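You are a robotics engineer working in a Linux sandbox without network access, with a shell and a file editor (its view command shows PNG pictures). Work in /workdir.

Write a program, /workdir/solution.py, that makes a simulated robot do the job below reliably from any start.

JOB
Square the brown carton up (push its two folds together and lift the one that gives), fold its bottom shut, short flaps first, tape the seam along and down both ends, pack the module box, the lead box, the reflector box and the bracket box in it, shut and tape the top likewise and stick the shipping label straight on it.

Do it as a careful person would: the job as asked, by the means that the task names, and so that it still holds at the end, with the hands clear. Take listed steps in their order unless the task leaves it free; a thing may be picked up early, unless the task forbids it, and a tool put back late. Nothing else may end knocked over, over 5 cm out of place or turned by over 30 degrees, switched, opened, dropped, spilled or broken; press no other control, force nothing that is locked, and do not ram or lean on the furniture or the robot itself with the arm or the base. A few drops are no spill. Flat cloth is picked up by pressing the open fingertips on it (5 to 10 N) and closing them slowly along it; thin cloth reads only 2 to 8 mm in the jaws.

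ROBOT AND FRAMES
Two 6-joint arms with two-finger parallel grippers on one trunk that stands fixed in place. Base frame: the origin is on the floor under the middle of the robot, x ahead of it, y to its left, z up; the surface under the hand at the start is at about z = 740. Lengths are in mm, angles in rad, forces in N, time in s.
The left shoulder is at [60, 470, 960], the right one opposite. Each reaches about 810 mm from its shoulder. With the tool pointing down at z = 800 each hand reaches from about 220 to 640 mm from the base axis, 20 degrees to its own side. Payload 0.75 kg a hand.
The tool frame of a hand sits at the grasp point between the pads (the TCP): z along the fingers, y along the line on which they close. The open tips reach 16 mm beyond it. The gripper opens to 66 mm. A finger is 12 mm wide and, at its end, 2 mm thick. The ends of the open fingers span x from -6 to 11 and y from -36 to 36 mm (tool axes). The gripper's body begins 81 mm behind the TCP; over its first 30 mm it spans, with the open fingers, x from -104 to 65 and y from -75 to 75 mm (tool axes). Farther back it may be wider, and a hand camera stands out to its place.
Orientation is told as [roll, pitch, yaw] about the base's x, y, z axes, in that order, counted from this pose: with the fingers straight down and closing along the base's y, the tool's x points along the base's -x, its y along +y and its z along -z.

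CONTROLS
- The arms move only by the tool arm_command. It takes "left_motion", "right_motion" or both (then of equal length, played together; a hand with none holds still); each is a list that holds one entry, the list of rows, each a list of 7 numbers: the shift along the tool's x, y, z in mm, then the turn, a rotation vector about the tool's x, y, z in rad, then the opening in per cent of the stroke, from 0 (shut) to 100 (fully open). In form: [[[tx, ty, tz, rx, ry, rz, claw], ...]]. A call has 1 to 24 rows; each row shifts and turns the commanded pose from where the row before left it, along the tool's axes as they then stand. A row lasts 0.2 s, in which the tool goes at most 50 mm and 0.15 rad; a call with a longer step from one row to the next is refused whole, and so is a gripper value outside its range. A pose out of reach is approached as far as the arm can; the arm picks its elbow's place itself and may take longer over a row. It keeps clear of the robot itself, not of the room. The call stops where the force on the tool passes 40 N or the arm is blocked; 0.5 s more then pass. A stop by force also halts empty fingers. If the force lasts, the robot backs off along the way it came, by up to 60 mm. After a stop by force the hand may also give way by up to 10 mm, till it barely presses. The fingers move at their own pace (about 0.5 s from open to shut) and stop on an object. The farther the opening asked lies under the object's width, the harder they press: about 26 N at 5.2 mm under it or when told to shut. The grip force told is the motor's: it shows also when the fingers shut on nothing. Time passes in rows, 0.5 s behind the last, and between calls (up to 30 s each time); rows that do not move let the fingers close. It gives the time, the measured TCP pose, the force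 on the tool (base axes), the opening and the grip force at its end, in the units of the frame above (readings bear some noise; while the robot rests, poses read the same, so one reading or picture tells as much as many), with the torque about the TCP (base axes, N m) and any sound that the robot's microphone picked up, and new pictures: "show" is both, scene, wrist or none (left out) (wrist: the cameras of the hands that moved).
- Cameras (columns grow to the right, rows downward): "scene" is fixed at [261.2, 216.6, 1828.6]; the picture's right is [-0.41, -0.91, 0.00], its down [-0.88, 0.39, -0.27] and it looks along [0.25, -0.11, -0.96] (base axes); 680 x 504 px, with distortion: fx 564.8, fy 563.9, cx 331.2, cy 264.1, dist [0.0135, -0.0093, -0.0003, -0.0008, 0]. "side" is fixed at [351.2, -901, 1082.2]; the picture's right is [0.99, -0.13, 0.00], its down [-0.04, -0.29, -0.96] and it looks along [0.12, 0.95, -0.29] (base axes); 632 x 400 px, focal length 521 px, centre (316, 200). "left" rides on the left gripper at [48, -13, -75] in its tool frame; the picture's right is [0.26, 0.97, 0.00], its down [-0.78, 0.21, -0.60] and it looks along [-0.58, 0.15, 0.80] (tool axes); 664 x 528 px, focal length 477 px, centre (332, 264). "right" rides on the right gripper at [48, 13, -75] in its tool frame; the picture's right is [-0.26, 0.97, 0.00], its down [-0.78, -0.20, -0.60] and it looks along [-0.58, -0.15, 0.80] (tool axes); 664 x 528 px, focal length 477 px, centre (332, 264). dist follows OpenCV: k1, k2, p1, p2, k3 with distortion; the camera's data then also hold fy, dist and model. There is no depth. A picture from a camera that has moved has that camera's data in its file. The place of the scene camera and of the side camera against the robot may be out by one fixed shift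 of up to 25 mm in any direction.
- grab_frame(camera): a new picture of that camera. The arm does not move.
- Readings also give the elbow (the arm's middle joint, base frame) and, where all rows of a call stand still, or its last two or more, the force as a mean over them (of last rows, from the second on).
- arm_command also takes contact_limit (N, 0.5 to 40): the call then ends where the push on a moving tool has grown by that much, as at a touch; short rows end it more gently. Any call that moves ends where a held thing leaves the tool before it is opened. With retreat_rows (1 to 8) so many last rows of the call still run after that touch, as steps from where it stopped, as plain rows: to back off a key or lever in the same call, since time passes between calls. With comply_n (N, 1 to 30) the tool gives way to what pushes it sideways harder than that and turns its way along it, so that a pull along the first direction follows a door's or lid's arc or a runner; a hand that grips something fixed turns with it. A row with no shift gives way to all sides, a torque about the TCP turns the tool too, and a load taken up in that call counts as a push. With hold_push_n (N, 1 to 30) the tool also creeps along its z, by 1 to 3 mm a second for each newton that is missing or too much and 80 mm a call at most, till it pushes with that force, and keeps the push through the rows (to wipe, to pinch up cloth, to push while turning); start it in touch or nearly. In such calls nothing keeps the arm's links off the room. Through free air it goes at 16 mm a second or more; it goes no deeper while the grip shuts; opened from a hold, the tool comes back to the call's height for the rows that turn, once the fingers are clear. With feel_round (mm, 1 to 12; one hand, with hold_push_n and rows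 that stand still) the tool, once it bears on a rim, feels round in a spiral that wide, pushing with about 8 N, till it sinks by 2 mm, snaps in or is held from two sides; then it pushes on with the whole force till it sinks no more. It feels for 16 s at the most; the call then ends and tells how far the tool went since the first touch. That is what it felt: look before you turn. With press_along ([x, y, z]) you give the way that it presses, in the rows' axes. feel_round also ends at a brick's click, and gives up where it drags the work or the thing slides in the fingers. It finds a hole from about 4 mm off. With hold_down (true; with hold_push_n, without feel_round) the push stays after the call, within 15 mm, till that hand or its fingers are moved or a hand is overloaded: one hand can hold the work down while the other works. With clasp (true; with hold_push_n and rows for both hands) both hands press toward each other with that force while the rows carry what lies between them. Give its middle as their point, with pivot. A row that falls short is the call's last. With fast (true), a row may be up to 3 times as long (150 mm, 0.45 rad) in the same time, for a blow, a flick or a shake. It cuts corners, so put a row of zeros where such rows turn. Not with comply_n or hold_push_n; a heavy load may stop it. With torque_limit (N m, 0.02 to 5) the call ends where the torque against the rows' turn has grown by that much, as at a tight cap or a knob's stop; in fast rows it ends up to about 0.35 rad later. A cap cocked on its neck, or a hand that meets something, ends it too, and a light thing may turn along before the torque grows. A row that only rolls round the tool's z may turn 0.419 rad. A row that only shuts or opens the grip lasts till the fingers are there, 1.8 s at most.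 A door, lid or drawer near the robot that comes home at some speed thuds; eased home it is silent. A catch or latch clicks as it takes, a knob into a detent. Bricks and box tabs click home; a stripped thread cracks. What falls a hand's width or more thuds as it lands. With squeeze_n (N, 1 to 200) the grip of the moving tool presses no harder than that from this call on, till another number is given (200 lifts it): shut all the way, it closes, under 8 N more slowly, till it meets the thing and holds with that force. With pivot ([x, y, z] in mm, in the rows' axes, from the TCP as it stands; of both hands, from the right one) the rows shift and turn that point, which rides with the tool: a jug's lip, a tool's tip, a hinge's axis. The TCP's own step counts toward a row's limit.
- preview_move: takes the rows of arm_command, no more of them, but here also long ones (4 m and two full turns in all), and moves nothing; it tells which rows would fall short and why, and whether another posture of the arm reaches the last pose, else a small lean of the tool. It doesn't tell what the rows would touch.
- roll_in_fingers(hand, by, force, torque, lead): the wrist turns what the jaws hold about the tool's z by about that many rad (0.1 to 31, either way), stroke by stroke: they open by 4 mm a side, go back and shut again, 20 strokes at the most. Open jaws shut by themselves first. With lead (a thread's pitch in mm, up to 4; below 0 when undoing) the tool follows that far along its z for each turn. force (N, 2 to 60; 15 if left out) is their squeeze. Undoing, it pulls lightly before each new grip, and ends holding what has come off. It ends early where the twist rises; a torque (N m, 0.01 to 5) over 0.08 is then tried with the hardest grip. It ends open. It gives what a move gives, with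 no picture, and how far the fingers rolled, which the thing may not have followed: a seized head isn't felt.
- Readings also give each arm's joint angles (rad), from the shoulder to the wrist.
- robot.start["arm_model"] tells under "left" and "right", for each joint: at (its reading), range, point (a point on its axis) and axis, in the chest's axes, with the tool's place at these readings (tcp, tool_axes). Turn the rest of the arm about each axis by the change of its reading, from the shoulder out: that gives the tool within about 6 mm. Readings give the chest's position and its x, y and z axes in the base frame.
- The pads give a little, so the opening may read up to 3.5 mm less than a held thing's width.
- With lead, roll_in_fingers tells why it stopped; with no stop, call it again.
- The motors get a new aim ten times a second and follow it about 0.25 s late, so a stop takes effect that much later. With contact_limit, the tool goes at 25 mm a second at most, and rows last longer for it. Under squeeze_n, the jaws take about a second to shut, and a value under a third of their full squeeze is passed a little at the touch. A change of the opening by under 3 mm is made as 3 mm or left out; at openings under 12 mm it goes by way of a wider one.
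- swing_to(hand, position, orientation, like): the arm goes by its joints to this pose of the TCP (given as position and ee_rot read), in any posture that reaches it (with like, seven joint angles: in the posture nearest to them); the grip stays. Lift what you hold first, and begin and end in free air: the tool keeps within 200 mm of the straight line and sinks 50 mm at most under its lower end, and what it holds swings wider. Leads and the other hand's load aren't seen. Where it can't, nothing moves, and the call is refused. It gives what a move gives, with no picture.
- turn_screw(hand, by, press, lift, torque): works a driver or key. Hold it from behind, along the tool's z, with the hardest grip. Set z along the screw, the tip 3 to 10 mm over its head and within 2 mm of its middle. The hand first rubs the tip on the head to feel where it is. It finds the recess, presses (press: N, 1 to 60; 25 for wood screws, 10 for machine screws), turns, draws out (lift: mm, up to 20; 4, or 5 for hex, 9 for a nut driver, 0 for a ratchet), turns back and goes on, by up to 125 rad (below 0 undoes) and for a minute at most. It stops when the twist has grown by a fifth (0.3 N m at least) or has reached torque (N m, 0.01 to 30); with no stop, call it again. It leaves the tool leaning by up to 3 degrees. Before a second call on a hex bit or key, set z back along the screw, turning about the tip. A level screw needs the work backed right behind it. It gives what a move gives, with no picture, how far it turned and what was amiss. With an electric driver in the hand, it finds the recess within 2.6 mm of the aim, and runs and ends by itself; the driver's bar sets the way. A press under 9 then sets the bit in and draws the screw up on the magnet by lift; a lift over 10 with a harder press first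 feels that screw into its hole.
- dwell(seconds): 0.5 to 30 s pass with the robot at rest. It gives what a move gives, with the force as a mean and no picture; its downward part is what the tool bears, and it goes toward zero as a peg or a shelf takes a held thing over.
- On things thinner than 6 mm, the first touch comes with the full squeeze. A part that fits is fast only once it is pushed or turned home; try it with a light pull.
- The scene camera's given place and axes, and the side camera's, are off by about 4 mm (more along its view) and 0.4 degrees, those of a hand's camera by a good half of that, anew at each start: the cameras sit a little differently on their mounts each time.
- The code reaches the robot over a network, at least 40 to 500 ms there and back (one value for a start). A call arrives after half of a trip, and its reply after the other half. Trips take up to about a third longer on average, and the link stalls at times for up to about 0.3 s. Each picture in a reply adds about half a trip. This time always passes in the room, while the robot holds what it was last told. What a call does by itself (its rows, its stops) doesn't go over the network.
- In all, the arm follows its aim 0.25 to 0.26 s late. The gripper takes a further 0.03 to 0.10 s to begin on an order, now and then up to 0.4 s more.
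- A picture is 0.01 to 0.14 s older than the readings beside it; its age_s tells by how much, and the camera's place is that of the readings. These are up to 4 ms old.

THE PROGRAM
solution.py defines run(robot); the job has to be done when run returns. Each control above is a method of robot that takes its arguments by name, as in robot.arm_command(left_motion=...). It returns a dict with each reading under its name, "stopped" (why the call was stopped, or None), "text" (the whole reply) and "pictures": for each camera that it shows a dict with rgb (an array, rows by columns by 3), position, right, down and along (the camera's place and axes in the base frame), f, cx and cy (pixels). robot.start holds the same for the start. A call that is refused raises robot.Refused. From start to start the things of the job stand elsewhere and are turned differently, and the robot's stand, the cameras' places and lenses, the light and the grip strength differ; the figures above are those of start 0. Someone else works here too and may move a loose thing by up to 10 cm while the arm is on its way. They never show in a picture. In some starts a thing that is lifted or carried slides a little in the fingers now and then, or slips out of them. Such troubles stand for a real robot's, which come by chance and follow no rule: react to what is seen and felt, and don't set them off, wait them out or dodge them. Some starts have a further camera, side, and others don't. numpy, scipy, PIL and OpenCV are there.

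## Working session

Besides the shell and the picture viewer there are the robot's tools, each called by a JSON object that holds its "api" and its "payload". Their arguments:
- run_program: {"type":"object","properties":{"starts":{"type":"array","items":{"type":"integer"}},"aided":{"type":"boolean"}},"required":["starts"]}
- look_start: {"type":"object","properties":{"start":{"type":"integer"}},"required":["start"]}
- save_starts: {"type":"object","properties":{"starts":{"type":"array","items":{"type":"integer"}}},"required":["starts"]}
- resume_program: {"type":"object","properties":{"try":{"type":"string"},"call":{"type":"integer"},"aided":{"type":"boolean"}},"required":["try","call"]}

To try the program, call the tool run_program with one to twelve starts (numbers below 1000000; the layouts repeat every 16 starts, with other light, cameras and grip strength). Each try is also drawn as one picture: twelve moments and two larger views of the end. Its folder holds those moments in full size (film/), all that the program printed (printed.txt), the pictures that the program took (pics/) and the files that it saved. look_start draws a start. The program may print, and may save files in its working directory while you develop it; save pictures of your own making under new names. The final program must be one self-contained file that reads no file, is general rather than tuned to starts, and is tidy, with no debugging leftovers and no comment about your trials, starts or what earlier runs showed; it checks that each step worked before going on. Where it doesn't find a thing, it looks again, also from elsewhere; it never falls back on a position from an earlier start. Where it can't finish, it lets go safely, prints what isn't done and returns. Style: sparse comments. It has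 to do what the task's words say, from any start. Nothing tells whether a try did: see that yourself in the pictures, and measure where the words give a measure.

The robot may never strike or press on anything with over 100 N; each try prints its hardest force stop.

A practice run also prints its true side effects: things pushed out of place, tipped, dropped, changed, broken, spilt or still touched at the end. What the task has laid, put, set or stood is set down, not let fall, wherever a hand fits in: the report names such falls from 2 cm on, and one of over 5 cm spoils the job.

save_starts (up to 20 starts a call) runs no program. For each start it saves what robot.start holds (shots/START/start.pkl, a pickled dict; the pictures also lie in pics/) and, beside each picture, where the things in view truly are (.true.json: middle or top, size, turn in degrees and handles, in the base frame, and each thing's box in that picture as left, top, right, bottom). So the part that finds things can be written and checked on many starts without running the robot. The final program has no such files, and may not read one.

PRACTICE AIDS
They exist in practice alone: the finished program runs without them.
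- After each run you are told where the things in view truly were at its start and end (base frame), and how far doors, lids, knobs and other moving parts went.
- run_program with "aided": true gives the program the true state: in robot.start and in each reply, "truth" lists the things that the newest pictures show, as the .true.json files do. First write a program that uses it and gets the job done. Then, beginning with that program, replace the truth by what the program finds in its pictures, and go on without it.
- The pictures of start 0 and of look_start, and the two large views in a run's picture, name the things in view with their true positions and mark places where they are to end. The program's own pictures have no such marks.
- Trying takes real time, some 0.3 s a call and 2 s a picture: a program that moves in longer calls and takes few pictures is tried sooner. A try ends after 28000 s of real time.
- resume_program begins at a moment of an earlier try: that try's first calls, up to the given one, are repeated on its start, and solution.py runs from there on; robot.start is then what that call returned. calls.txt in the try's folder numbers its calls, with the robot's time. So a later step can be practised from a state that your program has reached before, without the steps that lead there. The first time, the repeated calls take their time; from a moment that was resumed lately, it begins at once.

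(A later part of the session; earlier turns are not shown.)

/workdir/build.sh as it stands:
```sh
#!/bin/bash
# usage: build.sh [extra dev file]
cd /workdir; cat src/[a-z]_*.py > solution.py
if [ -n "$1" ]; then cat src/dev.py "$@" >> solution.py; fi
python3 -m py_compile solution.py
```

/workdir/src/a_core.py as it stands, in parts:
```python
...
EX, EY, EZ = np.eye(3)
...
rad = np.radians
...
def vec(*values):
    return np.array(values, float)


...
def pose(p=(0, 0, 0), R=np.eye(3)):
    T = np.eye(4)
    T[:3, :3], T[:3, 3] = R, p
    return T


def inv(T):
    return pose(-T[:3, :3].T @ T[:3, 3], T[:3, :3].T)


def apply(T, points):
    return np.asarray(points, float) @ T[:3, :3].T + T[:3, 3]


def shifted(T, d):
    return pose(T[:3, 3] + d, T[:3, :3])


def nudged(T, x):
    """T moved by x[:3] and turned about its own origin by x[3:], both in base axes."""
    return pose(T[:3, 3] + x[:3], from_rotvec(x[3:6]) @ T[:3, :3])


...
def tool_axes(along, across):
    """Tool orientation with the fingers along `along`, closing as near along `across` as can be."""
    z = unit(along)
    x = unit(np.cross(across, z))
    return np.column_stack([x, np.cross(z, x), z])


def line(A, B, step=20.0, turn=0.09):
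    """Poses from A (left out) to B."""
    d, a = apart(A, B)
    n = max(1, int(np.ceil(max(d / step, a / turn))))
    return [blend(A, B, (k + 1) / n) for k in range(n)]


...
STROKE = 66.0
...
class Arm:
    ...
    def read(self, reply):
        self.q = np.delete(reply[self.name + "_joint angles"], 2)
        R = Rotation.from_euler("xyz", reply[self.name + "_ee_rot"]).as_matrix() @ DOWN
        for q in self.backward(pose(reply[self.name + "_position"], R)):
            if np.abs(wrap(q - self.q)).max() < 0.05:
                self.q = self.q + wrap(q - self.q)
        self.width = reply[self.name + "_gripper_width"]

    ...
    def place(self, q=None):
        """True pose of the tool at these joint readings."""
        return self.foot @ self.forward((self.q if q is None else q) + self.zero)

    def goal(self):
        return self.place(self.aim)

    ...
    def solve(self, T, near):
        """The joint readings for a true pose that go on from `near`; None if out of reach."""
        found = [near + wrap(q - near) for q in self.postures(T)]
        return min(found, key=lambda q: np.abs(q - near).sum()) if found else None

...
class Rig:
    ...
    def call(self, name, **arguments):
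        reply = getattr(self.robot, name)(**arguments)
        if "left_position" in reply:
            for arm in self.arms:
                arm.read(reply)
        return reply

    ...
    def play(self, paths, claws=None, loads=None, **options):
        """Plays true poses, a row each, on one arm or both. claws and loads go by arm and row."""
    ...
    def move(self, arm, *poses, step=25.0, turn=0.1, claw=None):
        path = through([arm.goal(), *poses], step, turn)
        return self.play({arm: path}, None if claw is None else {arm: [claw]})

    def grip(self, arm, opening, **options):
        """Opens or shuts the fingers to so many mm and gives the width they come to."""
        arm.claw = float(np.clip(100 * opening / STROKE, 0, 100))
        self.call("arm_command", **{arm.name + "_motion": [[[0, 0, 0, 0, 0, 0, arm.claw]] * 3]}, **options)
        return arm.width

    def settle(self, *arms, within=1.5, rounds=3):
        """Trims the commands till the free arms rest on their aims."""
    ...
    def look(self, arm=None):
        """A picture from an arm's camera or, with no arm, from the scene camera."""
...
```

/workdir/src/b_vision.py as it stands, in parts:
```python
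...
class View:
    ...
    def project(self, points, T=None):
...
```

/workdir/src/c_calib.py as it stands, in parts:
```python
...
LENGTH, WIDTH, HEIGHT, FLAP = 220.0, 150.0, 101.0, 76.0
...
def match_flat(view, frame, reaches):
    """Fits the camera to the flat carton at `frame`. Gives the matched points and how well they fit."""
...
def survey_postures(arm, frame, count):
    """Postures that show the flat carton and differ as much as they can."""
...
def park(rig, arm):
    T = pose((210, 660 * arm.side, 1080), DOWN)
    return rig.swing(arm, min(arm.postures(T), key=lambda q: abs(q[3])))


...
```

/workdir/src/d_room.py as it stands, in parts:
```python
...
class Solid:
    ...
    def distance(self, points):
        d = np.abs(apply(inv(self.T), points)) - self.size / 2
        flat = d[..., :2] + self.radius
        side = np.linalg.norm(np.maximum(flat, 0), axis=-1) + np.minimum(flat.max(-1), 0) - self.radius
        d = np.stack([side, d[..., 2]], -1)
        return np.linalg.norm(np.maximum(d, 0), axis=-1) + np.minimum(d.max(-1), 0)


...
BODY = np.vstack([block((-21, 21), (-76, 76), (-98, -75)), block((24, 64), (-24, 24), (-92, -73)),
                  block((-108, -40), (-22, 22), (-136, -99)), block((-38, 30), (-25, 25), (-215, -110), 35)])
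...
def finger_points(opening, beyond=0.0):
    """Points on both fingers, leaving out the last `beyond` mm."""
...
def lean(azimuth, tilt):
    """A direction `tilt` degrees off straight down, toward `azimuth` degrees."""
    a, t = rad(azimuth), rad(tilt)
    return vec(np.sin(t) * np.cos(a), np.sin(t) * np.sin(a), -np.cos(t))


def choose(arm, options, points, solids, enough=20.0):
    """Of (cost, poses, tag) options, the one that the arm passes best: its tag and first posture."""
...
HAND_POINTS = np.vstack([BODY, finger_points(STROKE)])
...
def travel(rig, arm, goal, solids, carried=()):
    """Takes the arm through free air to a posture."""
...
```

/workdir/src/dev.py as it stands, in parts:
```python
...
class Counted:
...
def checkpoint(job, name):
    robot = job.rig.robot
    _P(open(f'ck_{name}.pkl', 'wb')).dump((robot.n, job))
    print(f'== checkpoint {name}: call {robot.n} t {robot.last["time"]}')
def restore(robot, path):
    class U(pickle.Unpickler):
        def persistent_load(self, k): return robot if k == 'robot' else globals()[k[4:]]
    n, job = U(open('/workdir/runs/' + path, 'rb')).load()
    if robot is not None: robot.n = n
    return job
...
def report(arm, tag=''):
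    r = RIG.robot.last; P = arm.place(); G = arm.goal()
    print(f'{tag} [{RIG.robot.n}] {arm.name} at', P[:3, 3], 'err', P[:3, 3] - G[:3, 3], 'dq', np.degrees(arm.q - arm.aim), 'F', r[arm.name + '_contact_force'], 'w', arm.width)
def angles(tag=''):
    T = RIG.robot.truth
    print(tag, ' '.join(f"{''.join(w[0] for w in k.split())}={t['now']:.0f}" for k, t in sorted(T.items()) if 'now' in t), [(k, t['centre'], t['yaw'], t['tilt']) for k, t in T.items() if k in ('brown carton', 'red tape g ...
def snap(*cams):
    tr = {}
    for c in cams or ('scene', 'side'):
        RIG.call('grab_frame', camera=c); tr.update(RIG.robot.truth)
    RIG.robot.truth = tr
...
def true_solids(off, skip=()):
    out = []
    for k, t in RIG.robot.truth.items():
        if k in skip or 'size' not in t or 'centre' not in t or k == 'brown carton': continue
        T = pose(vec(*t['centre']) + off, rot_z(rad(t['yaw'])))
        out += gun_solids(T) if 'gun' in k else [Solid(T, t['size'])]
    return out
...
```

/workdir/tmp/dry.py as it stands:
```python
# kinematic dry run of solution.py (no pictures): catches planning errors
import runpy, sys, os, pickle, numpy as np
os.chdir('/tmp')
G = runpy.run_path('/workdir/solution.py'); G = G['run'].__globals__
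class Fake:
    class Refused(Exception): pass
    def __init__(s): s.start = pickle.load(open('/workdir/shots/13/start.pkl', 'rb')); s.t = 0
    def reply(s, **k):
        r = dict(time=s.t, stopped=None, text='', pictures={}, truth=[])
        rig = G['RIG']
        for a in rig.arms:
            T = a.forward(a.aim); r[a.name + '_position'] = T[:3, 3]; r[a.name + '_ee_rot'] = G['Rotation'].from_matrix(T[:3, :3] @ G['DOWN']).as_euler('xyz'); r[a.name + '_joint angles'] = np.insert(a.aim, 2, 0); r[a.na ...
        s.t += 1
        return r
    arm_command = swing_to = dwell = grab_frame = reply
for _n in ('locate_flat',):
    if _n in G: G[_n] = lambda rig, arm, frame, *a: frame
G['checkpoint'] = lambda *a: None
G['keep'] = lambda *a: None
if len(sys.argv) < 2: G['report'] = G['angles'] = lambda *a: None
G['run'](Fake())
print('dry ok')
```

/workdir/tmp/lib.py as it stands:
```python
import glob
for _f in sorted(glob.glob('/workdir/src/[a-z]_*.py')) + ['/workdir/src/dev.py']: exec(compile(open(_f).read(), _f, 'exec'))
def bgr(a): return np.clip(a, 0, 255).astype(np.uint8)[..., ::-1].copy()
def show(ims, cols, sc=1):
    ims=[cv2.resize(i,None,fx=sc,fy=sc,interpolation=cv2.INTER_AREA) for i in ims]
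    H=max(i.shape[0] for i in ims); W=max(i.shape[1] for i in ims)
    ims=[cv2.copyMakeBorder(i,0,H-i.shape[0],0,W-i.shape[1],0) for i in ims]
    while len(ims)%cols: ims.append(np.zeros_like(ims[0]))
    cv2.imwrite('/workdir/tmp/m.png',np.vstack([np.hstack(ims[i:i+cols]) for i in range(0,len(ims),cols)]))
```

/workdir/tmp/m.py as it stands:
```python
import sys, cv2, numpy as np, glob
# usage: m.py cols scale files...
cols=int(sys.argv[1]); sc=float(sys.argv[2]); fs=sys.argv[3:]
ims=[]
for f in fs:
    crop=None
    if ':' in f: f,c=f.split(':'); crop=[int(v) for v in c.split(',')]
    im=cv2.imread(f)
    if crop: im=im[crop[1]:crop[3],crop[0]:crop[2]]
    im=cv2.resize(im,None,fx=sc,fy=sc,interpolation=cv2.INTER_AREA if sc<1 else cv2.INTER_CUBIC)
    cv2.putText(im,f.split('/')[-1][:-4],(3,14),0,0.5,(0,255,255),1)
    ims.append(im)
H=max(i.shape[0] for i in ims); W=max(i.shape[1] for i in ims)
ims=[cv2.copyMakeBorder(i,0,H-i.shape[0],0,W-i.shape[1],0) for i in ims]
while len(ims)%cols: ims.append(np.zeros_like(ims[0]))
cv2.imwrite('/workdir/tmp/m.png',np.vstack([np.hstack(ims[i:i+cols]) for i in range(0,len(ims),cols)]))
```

{"api": "resume_program", "payload": {"try": "008_start13", "call": 53, "aided": true}}

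```text
start 13: the program ran to its end; ended at 129 s after 53 calls; force stops 0; side effects: none; picture: runs/028_start13/film.png
truly, at the start (base frame, mm): brown carton middle [425.0, 55.0, 742.0], turned -90.0 degrees; module box middle [305.0, 272.0, 758.0], turned -105.0 degrees; brown carton inside top [380.0, 55.0, 818.0], turned -90.0 degrees; lead box middle [445.0, 244.0, 755.0], turned 174.0 degrees; reflector box middle [401.0, 463.0, 751.0], turned 10.0 degrees; bracket box middle [419.0, -461.0, 756.0], turned 79.0 degrees; shipping label middle [555.0, 270.0, 815.0], turned -90.0 degrees; brown carton back bottom flap middle [336.0, -95.0, 751.0], turned to 0.0 degrees (shut 90.0, open 0.0); brown carton front bottom flap middle [336.0, 55.0, 742.0], turned to 0.0 degrees (shut 90.0, open 0.0); brown carton right bottom flap middle [340.0, -130.0, 744.0], turned to -0.0 degrees (shut 90.0, open 0.0); brown carton left bottom flap middle [340.0, 90.0, 748.0], turned to 0.0 degrees (shut 90.0, open 0.0); label feeder middle [581.0, 270.0, 777.0], turned -90.0 degrees; brown carton back wall middle [425.0, -95.0, 751.0], turned to 178.0 degrees (shut 90.0, open 0.0); brown carton right wall middle [425.0, -130.0, 744.0], turned to 2.0 degrees (shut 90.0, open 0.0); brown carton left wall middle [425.0, 90.0, 748.0], turned to 2.0 degrees (shut 90.0, open 0.0); brown carton back top flap middle [514.0, -95.0, 751.0], turned to 0.0 degrees (shut 90.0, open 0.0)
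truly, at the end (base frame, mm): module box middle [380.0, 331.0, 758.0], turned -105.0 degrees; brown carton inside top [382.0, 62.0, 819.0], turned -88.0 degrees; lead box middle [445.0, 244.0, 755.0], turned 174.0 degrees; reflector box middle [401.0, 463.0, 751.0], turned 10.0 degrees; bracket box middle [419.0, -461.0, 756.0], turned 79.0 degrees; shipping label middle [555.0, 270.0, 815.0], turned -90.0 degrees; brown carton left bottom flap middle [340.0, 95.0, 748.0], turned to 0.7 degrees (shut 90.0, open 0.0); brown carton left wall middle [425.0, 98.0, 748.0], turned to 2.0 degrees (shut 90.0, open 0.0); brown carton back bottom flap middle [344.0, -90.0, 751.0], turned to 0.2 degrees (shut 90.0, open 0.0); brown carton back wall middle [433.0, -86.0, 751.0], turned to 178.0 degrees (shut 90.0, open 0.0); brown carton right bottom flap middle [349.0, -125.0, 745.0], turned to -0.0 degrees (shut 90.0, open 0.0); brown carton right wall middle [434.0, -122.0, 744.0], turned to 2.0 degrees (shut 90.0, open 0.0); brown carton front bottom flap middle [338.0, 60.0, 742.0], turned to -0.3 degrees (shut 90.0, open 0.0); brown carton left top flap middle [510.0, 102.0, 748.0], turned to -0.2 degrees (shut 90.0, open 0.0); brown carton back top flap middle [522.0, -83.0, 751.0], turned to 0.1 degrees (shut 90.0, open 0.0); brown carton front top flap middle [515.0, 67.0, 742.0], turned to 0.6 degrees (shut 90.0, open 0.0)
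truly, parts that move: brown carton back bottom flap turns from 90 (shut) to 0 (open) degrees: 0 at the start, 0 to 0.2 on the way, 0.2 at the end; brown carton front bottom flap turns from 90 (shut) to 0 (open) degrees: 0 at the start, -5.8 to 0 on the way, -0.3 at the end; brown carton right bottom flap turns from 90 (shut) to 0 (open) degrees: -0 at the start, -0 to -0 on the way, -0 at the end; brown carton left bottom flap turns from 90 (shut) to 0 (open) degrees: 0 at the start, 0 to 6 on the way, 0.7 at the end; brown carton back wall turns from 90 (shut) to 0 (open) degrees: 178 at the start, 177.3 to 178 on the way, 178 at the end; brown carton right wall turns from 90 (shut) to 0 (open) degrees: 2 at the start, 2 to 2.7 on the way, 2 at the end; brown carton left wall turns from 90 (shut) to 0 (open) degrees: 2 at the start, 2 to 2.7 on the way, 2 at the end; brown carton back top flap turns from 90 (shut) to 0 (open) degrees: 0 at the start, 0 to 0.1 on the way, 0.1 at the end
-1 -24 [ 0.3 -0.7 -0.7] [-3.  34.3 16. ] -42 [ 0.   0.5 -0.8] [  3.  -34.3  16. ]
table 0.566599656182305 1.7391864715578933
[ -41.3 -253.1    2. ]
 bbf=0 btf=0 bw=178 fbf=0 lbf=0 lw=2 rbf=-0 rtf=-0 rw=2 [('red tape gun', [454.0, -310.0, 769.0], 0.0, 0)]
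[-133.5  -26.     8.4]
[-119.1  -26.3    7.2]
[-117.4  -26.9    3.1]
 bbf=0 btf=0 bw=178 fbf=-0 lbf=0 lw=2 rbf=-0 rtf=-0 rw=2 [('brown carton', [431.0, 62.0, 742.0], -91.0, 0)]
stage 1 bbf=0 btf=0 bw=177 fbf=-1 lbf=2 lw=3 rbf=-0 rtf=-0 rw=3 [('brown carton', [430.0, 62.0, 753.0], -91.0, 5)]
 [82] right at [ 386.5 -174.3  785.3] err [ 0.4 -1.6 -4.1] dq [-0.2  0.6 -0.2 -0.2 -0.1 -0.2] F [1.0, -2.6, -10.3] w 65.9
 [82] left at [308.8  18.1 778.8] err [ 0.5 -2.7  1.4] dq [ 0.1  0.1 -0.3 -0.  -0.3  0.2] F [-10.6, 13.7, 27.2] w 64.5
stage 1 bbf=0 btf=0 bw=177 fbf=-6 lbf=6 lw=3 rbf=-0 rtf=-0 rw=3 [('brown carton', [426.0, 62.0, 774.0], -91.0, 11)]
 [85] right at [ 384.2 -174.4  800.3] err [-1.9 -6.  -9.6] dq [-0.5  1.1  0.2 -0.6  0.2  0.1] F [-2.1, -5.9, -12.0] w 65.9
 [85] left at [307.8  17.6 779.1] err [-0.5 -3.1  1.7] dq [ 0.2  0.1 -0.2  0.3 -0.4  0.2] F [-11.3, 14.8, 28.9] w 64.7
unpinned bbf=0 btf=0 bw=178 fbf=-0 lbf=1 lw=2 rbf=-0 rtf=0 rw=2 [('brown carton', [431.0, 68.0, 742.0], -90.0, 0)]
0.7845535827893109 [-66.1 111.7   1. ]
stop bbf=0 btf=0 bw=178 fbf=-0 lbf=1 ltf=-0 lw=2 rbf=-0 rtf=0 rw=2 []
== checkpoint stop: call 98 t 119.2
push 30 bbf=0 btf=0 bw=178 fbf=-0 lbf=1 ltf=-0 lw=2 rbf=-0 rtf=0 rw=2 []
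 [100] right at [ 386.  -145.   843.7] err [-0.   0.1  0.1] dq [ 0.1 -0.1  0.2  0.2 -0.3 -0.1] F [-0.8, -1.4, -5.8] w 65.9
 [100] left at [360.3 178.  754.5] err [ 0.9 -0.4 -0.7] dq [ 0.1  0.2 -0.4 -1.   0.   1. ] F [-6.3, 5.5, 13.9] w 0.0
push 46 bbf=0 bw=178 fbf=-0 ftf=1 lbf=1 ltf=-0 lw=2 rbf=-0 rtf=0 rw=2 []
 [102] right at [ 386.3 -120.1  877.8] err [0.4 0.3 1.4] dq [ 0.1 -0.2 -0.  -0.1 -0.1  0.1] F [-0.2, -0.5, -6.3] w 65.9
 [102] left at [360.3 178.  754.5] err [ 0.9 -0.4 -0.7] dq [ 0.1  0.2 -0.4 -1.   0.   1. ] F [-5.3, 6.5, 15.3] w 0.0
push 62 bbf=0 btf=0 bw=178 fbf=-0 ftf=1 lbf=1 ltf=-0 lw=2 rbf=-0 rw=2 []
 [104] right at [385.7 -88.3 900. ] err [-0.1 -0.7 -1. ] dq [-0.1  0.1  0.2  0.4  0.  -0.3] F [-6.0, -5.8, -1.0] w 65.9
 [104] left at [360.3 178.  754.5] err [ 0.9 -0.4 -0.7] dq [ 0.1  0.2 -0.4 -1.   0.   0.9] F [-5.0, 5.7, 15.3] w 0.0
free bbf=0 btf=0 bw=178 fbf=-0 lbf=1 ltf=-0 lw=2 rbf=-0 rtf=0 rw=2 []
== checkpoint sixty: call 106 t 128.7
```

```bash
cd /workdir
cat > src/e_square.py <<'E'


# ---------------------------------------------------------------- squaring up

LEFT_FOLD, RIGHT_FOLD, RIM_X = LENGTH / 2, -LENGTH / 2 - WIDTH, HEIGHT / 2 + FLAP
SHUT_POINTS = np.vstack([BODY, finger_points(0)])


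def press(rig, arm, force, point, rows=2):
    """Has the resting arm bear on what it touches; `force` is what that gives back."""
    rig.loads[arm.name] = [(np.asarray(force, float), point)]
    return rig.play({arm: [arm.goal()] * rows})


def tip_of(arm, point, frame=np.eye(4)):
    return apply(inv(frame) @ arm.place(), point)


def lower_finger(along, up, opening=STROKE):
    """Orientation and lower fingertip of a hand with one finger above the other."""
    return tool_axes(along, up * EZ), vec(3, -(opening / 2 + 1.3) * up, 16)


def held_at(frame, point, stance):
    R, tip = stance
    return frame @ pose(vec(*point) - R @ tip, R)


def feel_table(rig, frame, spots):
    """The heights at which fingertips read when they rest on the table; spots: {arm: (x, y, stance)}."""
    for z, step in ((8, 12), (-3, 3)):
        rig.play({arm: line(arm.goal(), held_at(frame, (x, y, z), stance), step)
                  for arm, (x, y, stance) in spots.items()})
    rig.play({arm: [arm.goal()] * 2 for arm in spots},
             loads={arm: [[(4 * EZ, spot[2][1])]] * 2 for arm, spot in spots.items()})
    return [tip_of(arm, spot[2][1], frame)[2] for arm, spot in spots.items()]


def plan_fold_grip(job, arm, frames):
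    y = LEFT_FOLD if arm.side > 0 else RIGHT_FOLD
    options = []
    for x in (-30, -60, 0, 30, -90):
        for tilt in (14, 5):
            for up in (1, -1):
                stance = lower_finger(lean(-90 * arm.side, tilt), up, 0)
                poses = [held_at(F, (x, y + arm.side * dy, z), stance) for F, dy, z in
                         [(frames[0], 14, 70), (frames[0], 14, 0), (frames[1], 8, 0), (frames[1], 8, 70)]]
                options.append((abs(x + 30) / 60 + (tilt < 10) * 0.3, poses, (x, y, stance)))
    return choose(arm, options, SHUT_POINTS, job.solids(), 12)


def slide_flat(job, frame, target):
    """Takes the flat carton between the fingertips by its two folds and slides it."""
    rig = job.rig
    grips = {}
    for arm in rig.arms:
        grips[arm], q = plan_fold_grip(job, arm, (frame, target))
        rig.grip(arm, 0)
        travel(rig, arm, q, job.solids())
    heights = feel_table(rig, frame, {arm: (x, y + 14 * arm.side, s) for arm, (x, y, s) in grips.items()})

    def both(frames, out, up):
        return {arm: [held_at(F, (x, y + arm.side * out, z + up), s) for F in frames]
                for (arm, (x, y, s)), z in zip(grips.items(), heights)}

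    def go(F, out, up, step):
        rig.play({arm: line(arm.goal(), path[0], step) for arm, path in both([F], out, up).items()})

    go(frame, 14, 1, 3)
    go(frame, -3, 1, 3)
    rig.play(both(line(frame, target, 6, 0.025), -3, 1))
    go(target, 10, 1, 4)
    go(target, 10, 60, 15)


def plan_pin(job, frame):
    options = []
    for azimuth in (0, -10, -20):
        for tilt in (50, 46):
            for up in (1, -1):
                wide, shut = (lower_finger(lean(azimuth, tilt), up, opening) for opening in (STROKE, 0))
                poses = [held_at(frame, (x, -24, z), stance) for x, z, stance in
                         [(-138, 50, wide), (-138, 0, wide), (-118, 0, wide), (-138, 10, shut), (-112, 2, shut)]]
                options.append(((50 - tilt - azimuth) / 20, poses, (wide, shut)))
    return choose(job.rig.left, options, HAND_POINTS, job.solids())


def swung(angle):
    """How far the right fold has gone when the walls stand at `angle` degrees."""
    return WIDTH * vec(0, np.cos(rad(2)) - np.cos(rad(angle)), np.sin(rad(angle)) - np.sin(rad(2)))


def plan_lift(job, frame):
    options = []
    for x in (-42, -20, -70, -100):
        for azimuth in (90, 75):
            for tilt in (42, 36, 30):
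                for up in (1, -1):
                    stance = lower_finger(lean(azimuth, tilt), up)
                    spots = [vec(x, -268, 70), vec(x, -268, 0)] + [(x, -253, 0) + swung(a) for a in (2, 20, 45, 70, 105)]
                    cost = abs(x + 42) / 80 + abs(azimuth - 90) / 40 + (42 - tilt) / 12
                    options.append((cost, [held_at(frame, s, stance) for s in spots], (x, stance)))
    return choose(job.rig.right, options, HAND_POINTS, job.solids(), 12)
E
cat > tmp/e13.py <<'E'
class J:
    def solids(self): return self.S
def locate_flat(rig, arm, frame, solids):
    q = survey_postures(arm, frame, 8)
    q = min(q, key=lambda q: np.abs(q - arm.aim).sum())
    travel(rig, arm, q, solids); rig.call('dwell', seconds=0.5)
    view = rig.look(arm)
    P, found, n = match_flat(view, frame, (80, 50, 30, 16, 8, 6))
    def moved(v): return nudged(frame, vec(v[0], v[1], 0, 0, 0, v[2] / 100))
    fit = least_squares(lambda v: ((view.project(apply(moved(v), P)) - found) * n).sum(1), np.zeros(3), loss='soft_l1')
    print('located', fit.x, np.sqrt(np.mean(fit.fun ** 2)))
    return moved(fit.x)
def run(robot):
    global RIG
    robot = Counted(robot); old = restore(robot, '008_start13/ck_cal.pkl'); RIG = rig = old.rig
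    job = J(); job.rig = rig; F = job.frame = old.frame
    L, R = rig.left, rig.right
    snap('scene', 'side'); job.off = F[:3, 3] - vec(425, 55, 740); job.S = true_solids(job.off)
    G = shifted(F, vec(35, 15, 0)); slide_flat(job, F, G); park(rig, R)
    F = job.frame = locate_flat(rig, L, G, job.S); snap('scene'); angles()
    checkpoint(job, 'slid')
    (pin, deep), ql = plan_pin(job, F); (x, lift), qr = plan_lift(job, F); print(pin[0][:, 2], pin[1], x, lift[0][:, 2], lift[1])
    rig.grip(L, 66); rig.grip(R, 66)
    travel(rig, L, ql, job.S); travel(rig, R, qr, job.S)
    zl, zr = feel_table(rig, F, {L: (-138, -24, pin), R: (x, -268, lift)}); print('table', zl, zr)
    rig.move(R, held_at(F, (x, -266, zr + 1), lift), held_at(F, (x, -254, zr + 0.5), lift), step=3); seat = tip_of(R, lift[1], F); print(seat)
    rig.move(L, held_at(F, (-138, -24, zl + 8), pin), held_at(F, (-133, -24, zl + 6.5), pin), step=4); rig.settle(L, within=0.8); print(tip_of(L, pin[1], F))
    rig.move(L, held_at(F, (-119, -24, zl + 5), pin), step=3); print(tip_of(L, pin[1], F))
    rig.move(L, held_at(F, (-119, -24, zl + 1), pin), step=2); press(rig, L, 12 * EZ, pin[1]); print(tip_of(L, pin[1], F)); snap('left', 'side'); angles()
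    def arc(a, extra=0): return held_at(F, seat + swung(a) + (0, extra, 0), lift)
    rig.play({R: [arc(a, min(1, a / 6)) for a in np.arange(3, 17.1, 1)]}); snap('side', 'left'); angles('stage 1'); report(R); report(L)
    rig.play({R: [arc(a, 1) for a in np.arange(15, 5.9, -3)]}); snap('side'); angles('lowered')
    rig.loads['left'] = (); rig.move(L, L.goal() @ pose((0, 0, -65)), step=12); rig.grip(L, 0); snap('side'); angles('unpinned')
    rig.move(L, held_at(F, (-138, -24, zl + 8), deep), step=8); rig.settle(L); snap('left')
    rig.move(L, held_at(F, (-116, -24, zl + 6), deep), held_at(F, (-116, -24, zl + 1), deep), step=3); press(rig, L, 12 * EZ, deep[1]); print(tip_of(L, deep[1], F)); snap('left', 'side'); angles('deep')
    job.x, job.lift, job.seat = x, lift, seat
    checkpoint(job, 'deep')
    for a, b in [(6, 30), (30, 60), (60, 90)]:
        rig.play({R: [arc(t, np.interp(t, [6, 30], [1, 3])) for t in np.arange(a + 2, b + .1, 2)]}); snap('side'); angles(f'push {b}'); report(R); report(L)
    checkpoint(job, 'ninety')
    for a, b in [(90, 60), (60, 110), (110, 70)]:
        rig.play({R: [arc(p, 3) for p in np.linspace(a, b, 2 + abs(a - b) // 4)[1:]]}); snap('side'); angles(f'to {b}')
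E
./build.sh tmp/e13.py; python3 tmp/dry.py
```

```text
[ 0.7  0.  -0.7] [  3.  -34.3  16. ] -42 [ 0.   0.7 -0.7] [  3.  -34.3  16. ]
table -3.000000000000014 -2.9999999999998224
[ -42.  -254.    -2.5]
[-133.   -24.     3.5]
[-119.  -24.    2.]
[-119.  -24.   -2.]
[-116.  -24.   -2.]
dry ok
```

{"api": "resume_program", "payload": {"try": "008_start13", "call": 53, "aided": true}}

```text
start 13: the program crashed; ended at 101 s after 23 calls; force stops 0; side effects: none; picture: runs/029_start13/film.png
truly, at the start (base frame, mm): brown carton middle [425.0, 55.0, 742.0], turned -90.0 degrees; module box middle [305.0, 272.0, 758.0], turned -105.0 degrees; brown carton inside top [380.0, 55.0, 818.0], turned -90.0 degrees; lead box middle [445.0, 244.0, 755.0], turned 174.0 degrees; reflector box middle [401.0, 463.0, 751.0], turned 10.0 degrees; bracket box middle [419.0, -461.0, 756.0], turned 79.0 degrees; shipping label middle [555.0, 270.0, 815.0], turned -90.0 degrees; brown carton back bottom flap middle [336.0, -95.0, 751.0], turned to 0.0 degrees (shut 90.0, open 0.0); brown carton front bottom flap middle [336.0, 55.0, 742.0], turned to 0.0 degrees (shut 90.0, open 0.0); brown carton right bottom flap middle [340.0, -130.0, 744.0], turned to -0.0 degrees (shut 90.0, open 0.0); brown carton left bottom flap middle [340.0, 90.0, 748.0], turned to 0.0 degrees (shut 90.0, open 0.0); label feeder middle [581.0, 270.0, 777.0], turned -90.0 degrees; brown carton back wall middle [425.0, -95.0, 751.0], turned to 178.0 degrees (shut 90.0, open 0.0); brown carton right wall middle [425.0, -130.0, 744.0], turned to 2.0 degrees (shut 90.0, open 0.0); brown carton left wall middle [425.0, 90.0, 748.0], turned to 2.0 degrees (shut 90.0, open 0.0);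 brown carton back top flap middle [514.0, -95.0, 751.0], turned to 0.0 degrees (shut 90.0, open 0.0)
truly, at the end (base frame, mm): module box middle [305.0, 272.0, 758.0], turned -105.0 degrees; brown carton inside top [415.0, 70.0, 818.0], turned -90.0 degrees; lead box middle [453.0, 338.0, 755.0], turned 171.0 degrees; reflector box middle [401.0, 463.0, 751.0], turned 10.0 degrees; bracket box middle [419.0, -461.0, 756.0], turned 79.0 degrees; shipping label middle [555.0, 270.0, 815.0], turned -90.0 degrees; brown carton left top flap middle [545.0, 105.0, 748.0], turned to 0.0 degrees (shut 90.0, open 0.0); brown carton left wall middle [460.0, 105.0, 748.0], turned to 2.0 degrees (shut 90.0, open 0.0); brown carton front top flap middle [549.0, 70.0, 742.0], turned to 0.0 degrees (shut 90.0, open 0.0); brown carton back top flap middle [549.0, -80.0, 751.0], turned to 0.0 degrees (shut 90.0, open 0.0); brown carton back wall middle [460.0, -80.0, 751.0], turned to 178.0 degrees (shut 90.0, open 0.0); brown carton left bottom flap middle [375.0, 105.0, 748.0], turned to 0.0 degrees (shut 90.0, open 0.0); brown carton front bottom flap middle [371.0, 70.0, 742.0], turned to 0.1 degrees (shut 90.0, open 0.0); label feeder middle [581.0, 270.0, 777.0], turned -90.0 degrees; brown carton right wall middle [460.0, -115.0, 744.0], turned to 2.0 degrees (shut 90.0, open 0.0); brown carton back bottom flap middle [371.0, -80.0, 751.0], turned to 0.0 degrees (shut 90.0, open 0.0)
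truly, parts that move: brown carton back bottom flap turns from 90 (shut) to 0 (open) degrees: 0 at the start, 0 to 0 on the way, 0 at the end; brown carton front bottom flap turns from 90 (shut) to 0 (open) degrees: 0 at the start, 0 to 0.1 on the way, 0.1 at the end; brown carton right bottom flap turns from 90 (shut) to 0 (open) degrees: -0 at the start, -0 to -0 on the way, 0 at the end; brown carton left bottom flap turns from 90 (shut) to 0 (open) degrees: 0 at the start, 0 to 0 on the way, 0 at the end; brown carton back wall turns from 90 (shut) to 0 (open) degrees: 178 at the start, 178 to 178 on the way, 178 at the end; brown carton right wall turns from 90 (shut) to 0 (open) degrees: 2 at the start, 2 to 2 on the way, 2 at the end; brown carton left wall turns from 90 (shut) to 0 (open) degrees: 2 at the start, 2 to 2 on the way, 2 at the end; brown carton back top flap turns from 90 (shut) to 0 (open) degrees: 0 at the start, 0 to 0 on the way, 0 at the end
Traceback (most recent call last):
  File "solution.py", line 978, in run
    F = job.frame = locate_flat(rig, L, G, job.S); snap('scene'); angles()
                    ~~~~~~~~~~~^^^^^^^^^^^^^^^^^^
  File "solution.py", line 966, in locate_flat
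    P, found, n = match_flat(view, frame, (80, 50, 30, 16, 8, 6))
    ^^^^^^^^^^^
TypeError: cannot unpack non-iterable NoneType object
```

```bash
cd /workdir; python3 tmp/m.py 2 0.8 $(ls runs/029_start13/pics/*left.png | tail -1) $(ls runs/024_start13/pics/*left.png | tail -1)
```

```text
(no output)
```

View /workdir/tmp/m.png

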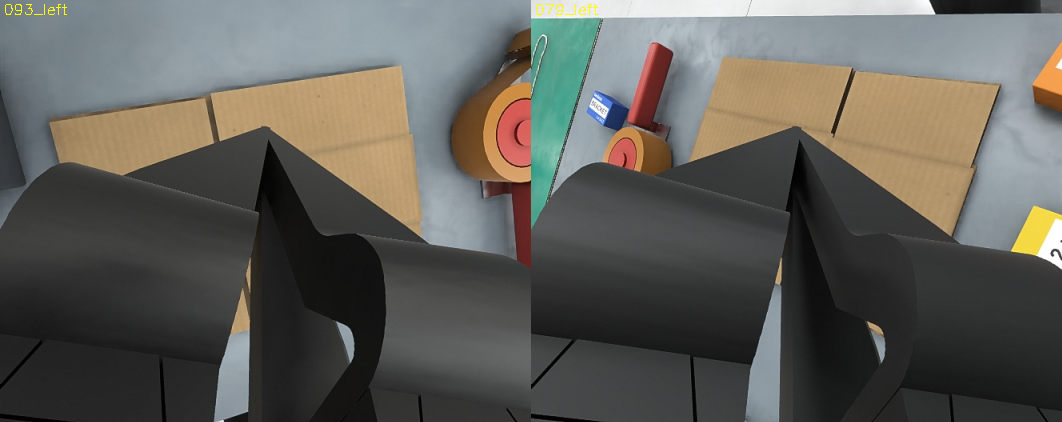

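```bash
cd /workdir; sed -i 's/slide_flat(job, F, G); park(rig, R)/slide_flat(job, F, G); rig.grip(L, 66); rig.grip(R, 66); park(rig, R)/; s/^    rig.grip(L, 66); rig.grip(R, 66)$//' tmp/e13.py; ./build.sh tmp/e13.py; python3 tmp/dry.py | tail -1
```

```text
dry ok
```

{"api": "resume_program", "payload": {"try": "008_start13", "call": 53, "aided": true}}

```text
start 13: the program ran to its end; ended at 158 s after 69 calls; force stops 0; side effects: none; picture: runs/030_start13/film.png
truly, at the start (base frame, mm): brown carton middle [425.0, 55.0, 742.0], turned -90.0 degrees; module box middle [305.0, 272.0, 758.0], turned -105.0 degrees; brown carton inside top [380.0, 55.0, 818.0], turned -90.0 degrees; lead box middle [445.0, 244.0, 755.0], turned 174.0 degrees; reflector box middle [401.0, 463.0, 751.0], turned 10.0 degrees; bracket box middle [419.0, -461.0, 756.0], turned 79.0 degrees; shipping label middle [555.0, 270.0, 815.0], turned -90.0 degrees; brown carton back bottom flap middle [336.0, -95.0, 751.0], turned to 0.0 degrees (shut 90.0, open 0.0); brown carton front bottom flap middle [336.0, 55.0, 742.0], turned to 0.0 degrees (shut 90.0, open 0.0); brown carton right bottom flap middle [340.0, -130.0, 744.0], turned to -0.0 degrees (shut 90.0, open 0.0); brown carton left bottom flap middle [340.0, 90.0, 748.0], turned to 0.0 degrees (shut 90.0, open 0.0); label feeder middle [581.0, 270.0, 777.0], turned -90.0 degrees; brown carton back wall middle [425.0, -95.0, 751.0], turned to 178.0 degrees (shut 90.0, open 0.0); brown carton right wall middle [425.0, -130.0, 744.0], turned to 2.0 degrees (shut 90.0, open 0.0); brown carton left wall middle [425.0, 90.0, 748.0], turned to 2.0 degrees (shut 90.0, open 0.0); brown carton back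 top flap middle [514.0, -95.0, 751.0], turned to 0.0 degrees (shut 90.0, open 0.0)
truly, at the end (base frame, mm): brown carton middle [473.0, 74.0, 742.0], turned -97.0 degrees; module box middle [305.0, 272.0, 758.0], turned -105.0 degrees; brown carton inside top [429.0, 80.0, 818.0], turned -97.0 degrees; lead box middle [445.0, 244.0, 755.0], turned 174.0 degrees; reflector box middle [401.0, 463.0, 751.0], turned 10.0 degrees; bracket box middle [419.0, -461.0, 756.0], turned 79.0 degrees; shipping label middle [555.0, 270.0, 815.0], turned -90.0 degrees; brown carton front bottom flap middle [385.0, 86.0, 742.0], turned to 0.8 degrees (shut 90.0, open 0.0); brown carton left bottom flap middle [393.0, 120.0, 749.0], turned to -0.4 degrees (shut 90.0, open 0.0); brown carton back bottom flap middle [365.0, -63.0, 751.0], turned to 0.0 degrees (shut 90.0, open 0.0); brown carton right bottom flap middle [365.0, -98.0, 744.0], turned to 0.0 degrees (shut 90.0, open 0.0); brown carton back wall middle [454.0, -74.0, 751.0], turned to 178.0 degrees (shut 90.0, open 0.0); brown carton left wall middle [477.0, 109.0, 748.0], turned to 2.0 degrees (shut 90.0, open 0.0); brown carton right wall middle [449.0, -109.0, 744.0], turned to 2.0 degrees (shut 90.0, open 0.0); brown carton back top flap middle [542.0, -86.0, 751.0], turned to -0.9 degrees (shut 90.0, open 0.0); brown carton front top flap middle [561.0, 63.0, 742.0], turned to 1.1 degrees (shut 90.0, open 0.0)
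truly, parts that move: brown carton back bottom flap turns from 90 (shut) to 0 (open) degrees: 0 at the start, 0 to 0 on the way, 0 at the end; brown carton front bottom flap turns from 90 (shut) to 0 (open) degrees: 0 at the start, -0.1 to 2.9 on the way, 0.8 at the end; brown carton right bottom flap turns from 90 (shut) to 0 (open) degrees: -0 at the start, -0 to -0 on the way, 0 at the end; brown carton left bottom flap turns from 90 (shut) to 0 (open) degrees: 0 at the start, -7.4 to 0 on the way, -0.4 at the end; brown carton back wall turns from 90 (shut) to 0 (open) degrees: 178 at the start, 178 to 178 on the way, 178 at the end; brown carton right wall turns from 90 (shut) to 0 (open) degrees: 2 at the start, 2 to 2 on the way, 2 at the end; brown carton left wall turns from 90 (shut) to 0 (open) degrees: 2 at the start, 1.9 to 2 on the way, 2 at the end; brown carton back top flap turns from 90 (shut) to 0 (open) degrees: 0 at the start, -0.9 to 0 on the way, -0.9 at the end
 -1.8  1.1] dq [ 0.   0.  -0.1 -0.5 -0.1  0.2] F [-2.2, 2.8, 16.8] w 64.1
lowered bbf=0 btf=0 bw=178 fbf=-0 lbf=0 lw=2 rbf=0 rw=2 [('brown carton', [463.0, 78.0, 742.0], -90.0, 0), ('red tape gun', [454.0, -310.0, 769.0], 0.0, 0)]
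unpinned bbf=0 btf=0 bw=178 fbf=3 lbf=-2 lw=2 rbf=0 rw=2 [('brown carton', [429.0, 82.0, 773.0], -90.0, 14), ('red tape gun', [454.0, -310.0, 769.0], 0.0, 0)]
   #102 arm_command: left hand out of reach, approached as far as the arm can: row 1 (row 1: the arm would meet the robot's body; short by 3.0 mm and 0.0 rad)
   #105 arm_command: left hand out of reach, approached as far as the arm can: row 1 (row 1: the arm would meet the robot's body; short by 8.0 mm and 0.017 rad)
stopped: stopped in row 1 (left hand): the held thing left the tool; the commanded pose is now the measured one
[-137.5  -24.1   11.3]
deep bbf=0 btf=-1 bw=178 fbf=1 lbf=-0 lw=2 rbf=0 rw=2 [('brown carton', [473.0, 74.0, 742.0], -97.0, 0), ('red tape gun', [454.0, -310.0, 769.0], 0.0, 0)]
== checkpoint deep: call 110 t 138.2
push 30 bbf=0 btf=-1 bw=178 fbf=1 lbf=-0 lw=2 rbf=0 rw=2 [('brown carton', [473.0, 74.0, 742.0], -97.0, 0), ('red tape gun', [454.0, -310.0, 769.0], 0.0, 0)]
 [112] right at [ 420.9 -142.4  854.6] err [0.9 2.2 5.3] dq [ 0.2 -0.5 -0.3 -0.3 -0.   0.7] F [-1.3, -0.7, -4.9] w 65.9
 [112] left at [310.4  46.1 762.9] err [-1.1  0.8 -1.5] dq [ 0.   0.   0.2  0.1 -0.2  0.2] F [0.9, -1.6, 0.7] w 0.0
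push 60 bbf=0 btf=-1 bw=178 fbf=1 ftf=1 lbf=-0 lw=2 rbf=0 rw=2 [('brown carton', [473.0, 74.0, 742.0], -97.0, 0)]
 [114] right at [420.2 -87.8 907.7] err [0.3 1.9 3.5] dq [ 0.3 -0.4 -0.2 -0.5 -0.4  0.6] F [-7.8, -5.5, 0.6] w 65.9
 [114] left at [310.2  46.6 762.5] err [-1.3  1.3 -1.9] dq [ 0.   0.   0.3  0.2 -0.2  0.2] F [0.7, -1.0, 0.0] w 0.0
push 90 bbf=0 btf=-1 bw=178 fbf=1 ftf=1 lbf=-0 lw=2 rbf=0 rw=2 [('brown carton', [473.0, 74.0, 742.0], -97.0, 0)]
 [116] right at [420.2 -13.  928.9] err [0.3 1.7 4.6] dq [ 0.1 -0.1 -0.8 -0.5  0.6  0.5] F [-7.0, -7.3, -1.3] w 65.9
 [116] left at [309.9  46.8 762.1] err [-1.6  1.5 -2.2] dq [ 0.1  0.1  0.3  0.2 -0.2  0.3] F [0.3, -0.3, 0.4] w 0.0
== checkpoint ninety: call 116 t 149.1
to 60 bbf=0 btf=-1 bw=178 fbf=1 ftf=1 lbf=-0 lw=2 rbf=0 rw=2 [('brown carton', [473.0, 74.0, 742.0], -97.0, 0)]
to 110 bbf=0 bw=178 fbf=1 ftf=1 lbf=-0 ltf=-1 lw=2 rbf=0 rw=2 [('brown carton', [473.0, 74.0, 742.0], -97.0, 0)]
to 70 bbf=0 btf=-1 bw=178 fbf=1 ftf=1 lbf=-0 lw=2 rbf=0 rw=2 [('brown carton', [473.0, 74.0, 742.0], -97.0, 0)]
```

```bash
cd /workdir; cut -c1-170 runs/030_start13/printed.txt | head -22; P=runs/030_start13/pics; ls $P/*.png | tr '\n' ' '; python3 tmp/m.py 3 0.7 $(ls $P/*left.png | sed -n 2,4p) $(ls $P/*side.png | sed -n 3,5p)
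```

```text
located [ 0.1  0.3 -0.2] 0.5004715806789407
 bbf=0 btf=0 bw=178 fbf=0 ftf=0 lbf=0 ltf=0 lw=2 rw=2 []
== checkpoint slid: call 79 t 103.8
[ 0.7  0.  -0.7] [  3.  -34.3  16. ] -42 [ 0.   0.7 -0.7] [  3.  -34.3  16. ]
table 0.056172965277639264 4.47445100710722
[ -42.1 -255.1    4.7]
[-133.5  -24.2    6.7]
[-119.4  -24.3    5.7]
[-117.9  -25.9    2.1]
 bbf=0 btf=0 bw=178 fbf=-0 ftf=0 lbf=0 lw=2 rbf=0 rw=2 [('brown carton', [463.0, 78.0, 742.0], -90.0, 0), ('red tape gun', [454.0, -310.0, 769.0], 0.0, 0)]
stage 1 bbf=0 btf=0 bw=178 fbf=-0 lbf=0 lw=2 rbf=0 rw=2 [('brown carton', [463.0, 78.0, 742.0], -90.0, 0), ('red tape gun', [454.0, -310.0, 769.0], 0.0, 0)]
 [96] right at [ 420.3 -158.8  818.7] err [0.3 1.3 0.6] dq [ 0.1  0.1 -0.3  0.   0.2  0.1] F [-2.3, -0.2, -5.0] w 65.9
 [96] left at [353.   43.8 778. ] err [ 0.8 -1.8  1.1] dq [ 0.   0.  -0.1 -0.5 -0.1  0.2] F [-2.2, 2.8, 16.8] w 64.1
lowered bbf=0 btf=0 bw=178 fbf=-0 lbf=0 lw=2 rbf=0 rw=2 [('brown carton', [463.0, 78.0, 742.0], -90.0, 0), ('red tape gun', [454.0, -310.0, 769.0], 0.0, 0)]
unpinned bbf=0 btf=0 bw=178 fbf=3 lbf=-2 lw=2 rbf=0 rw=2 [('brown carton', [429.0, 82.0, 773.0], -90.0, 14), ('red tape gun', [454.0, -310.0, 769.0], 0.0, 0)]
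   #102 arm_command: left hand out of reach, approached as far as the arm can: row 1 (row 1: the arm would meet the robot's body; short by 3.0 mm and 0.0 rad)
   #105 arm_command: left hand out of reach, approached as far as the arm can: row 1 (row 1: the arm would meet the robot's body; short by 8.0 mm and 0.017 rad)
stopped: stopped in row 1 (left hand): the held thing left the tool; the commanded pose is now the measured one
[-137.5  -24.1   11.3]
deep bbf=0 btf=-1 bw=178 fbf=1 lbf=-0 lw=2 rbf=0 rw=2 [('brown carton', [473.0, 74.0, 742.0], -97.0, 0), ('red tape gun', [454.0, -310.0, 769.0], 0.0, 0)]
== checkpoint deep: call 110 t 138.2
push 30 bbf=0 btf=-1 bw=178 fbf=1 lbf=-0 lw=2 rbf=0 rw=2 [('brown carton', [473.0, 74.0, 742.0], -97.0, 0), ('red tape gun', [454.0, -310.0, 769.0], 0.0, 0)]
runs/030_start13/pics/066_scene.png runs/030_start13/pics/067_side.png runs/030_start13/pics/095_left.png runs/030_start13/pics/096_scene.png runs/030_start13/pics/112_left.png runs/030_start13/pics/113_side.png runs/030_start13/pics/115_side.png runs/030_start13/pics/116_left.png runs/030_start13/pics/119_side.png runs/030_start13/pics/122_side.png runs/030_start13/pics/128_left.png runs/030_start13/pics/131_left.png runs/030_start13/pics/132_side.png runs/030_start13/pics/134_side.png runs/030_start13/pics/137_side.png runs/030_start13/pics/139_side.png runs/030_start13/pics/141_side.png runs/030_start13/pics/144_side.png runs/030_start13/pics/146_side.png 
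```

View /workdir/tmp/m.png

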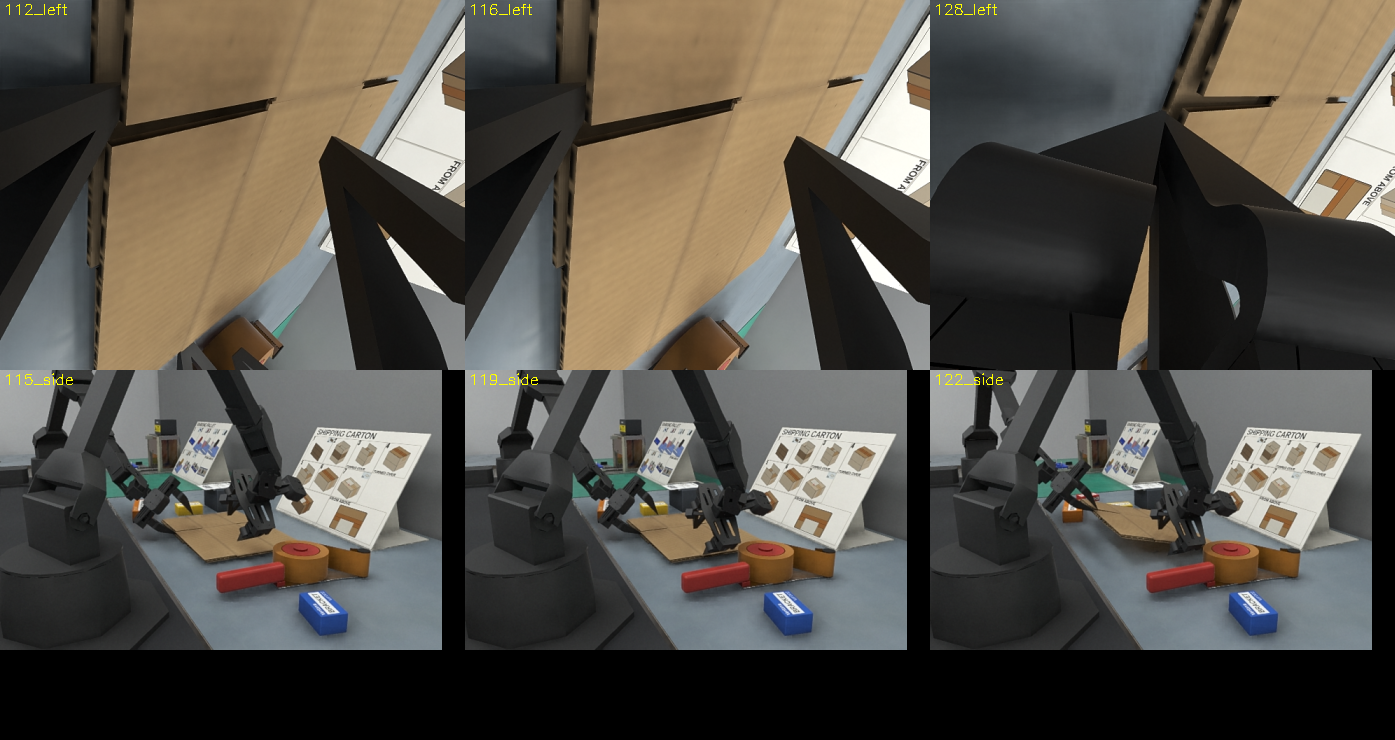

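```bash
cd /workdir; P=runs/030_start13/pics; python3 tmp/m.py 2 3 $P/113_side.png:260,130,500,330 runs/021_start13/pics/085_side.png:260,130,500,330; cat > tmp/t.py <<'E'
exec(open('/workdir/tmp/lib.py').read())
class J:
    def solids(self): return self.S
job=restore(None,'030_start13/ck_deep.pkl'); F=job.frame
T=held_at(F,(-42,-268,0),job.lift)
P=apply(T,HAND_POINTS)
for s in job.S:
    d=s.distance(P); 
    if d.min()<40: print(s.T[:3,3],s.size,d.min(),HAND_POINTS[d.argmin()])
print(np.degrees(job.rig.right.solve(T,job.rig.right.aim)))
E
python3 tmp/t.py
```

```text
[ 24.3  35.9 109.5  69.4  41.  -35.3]
```

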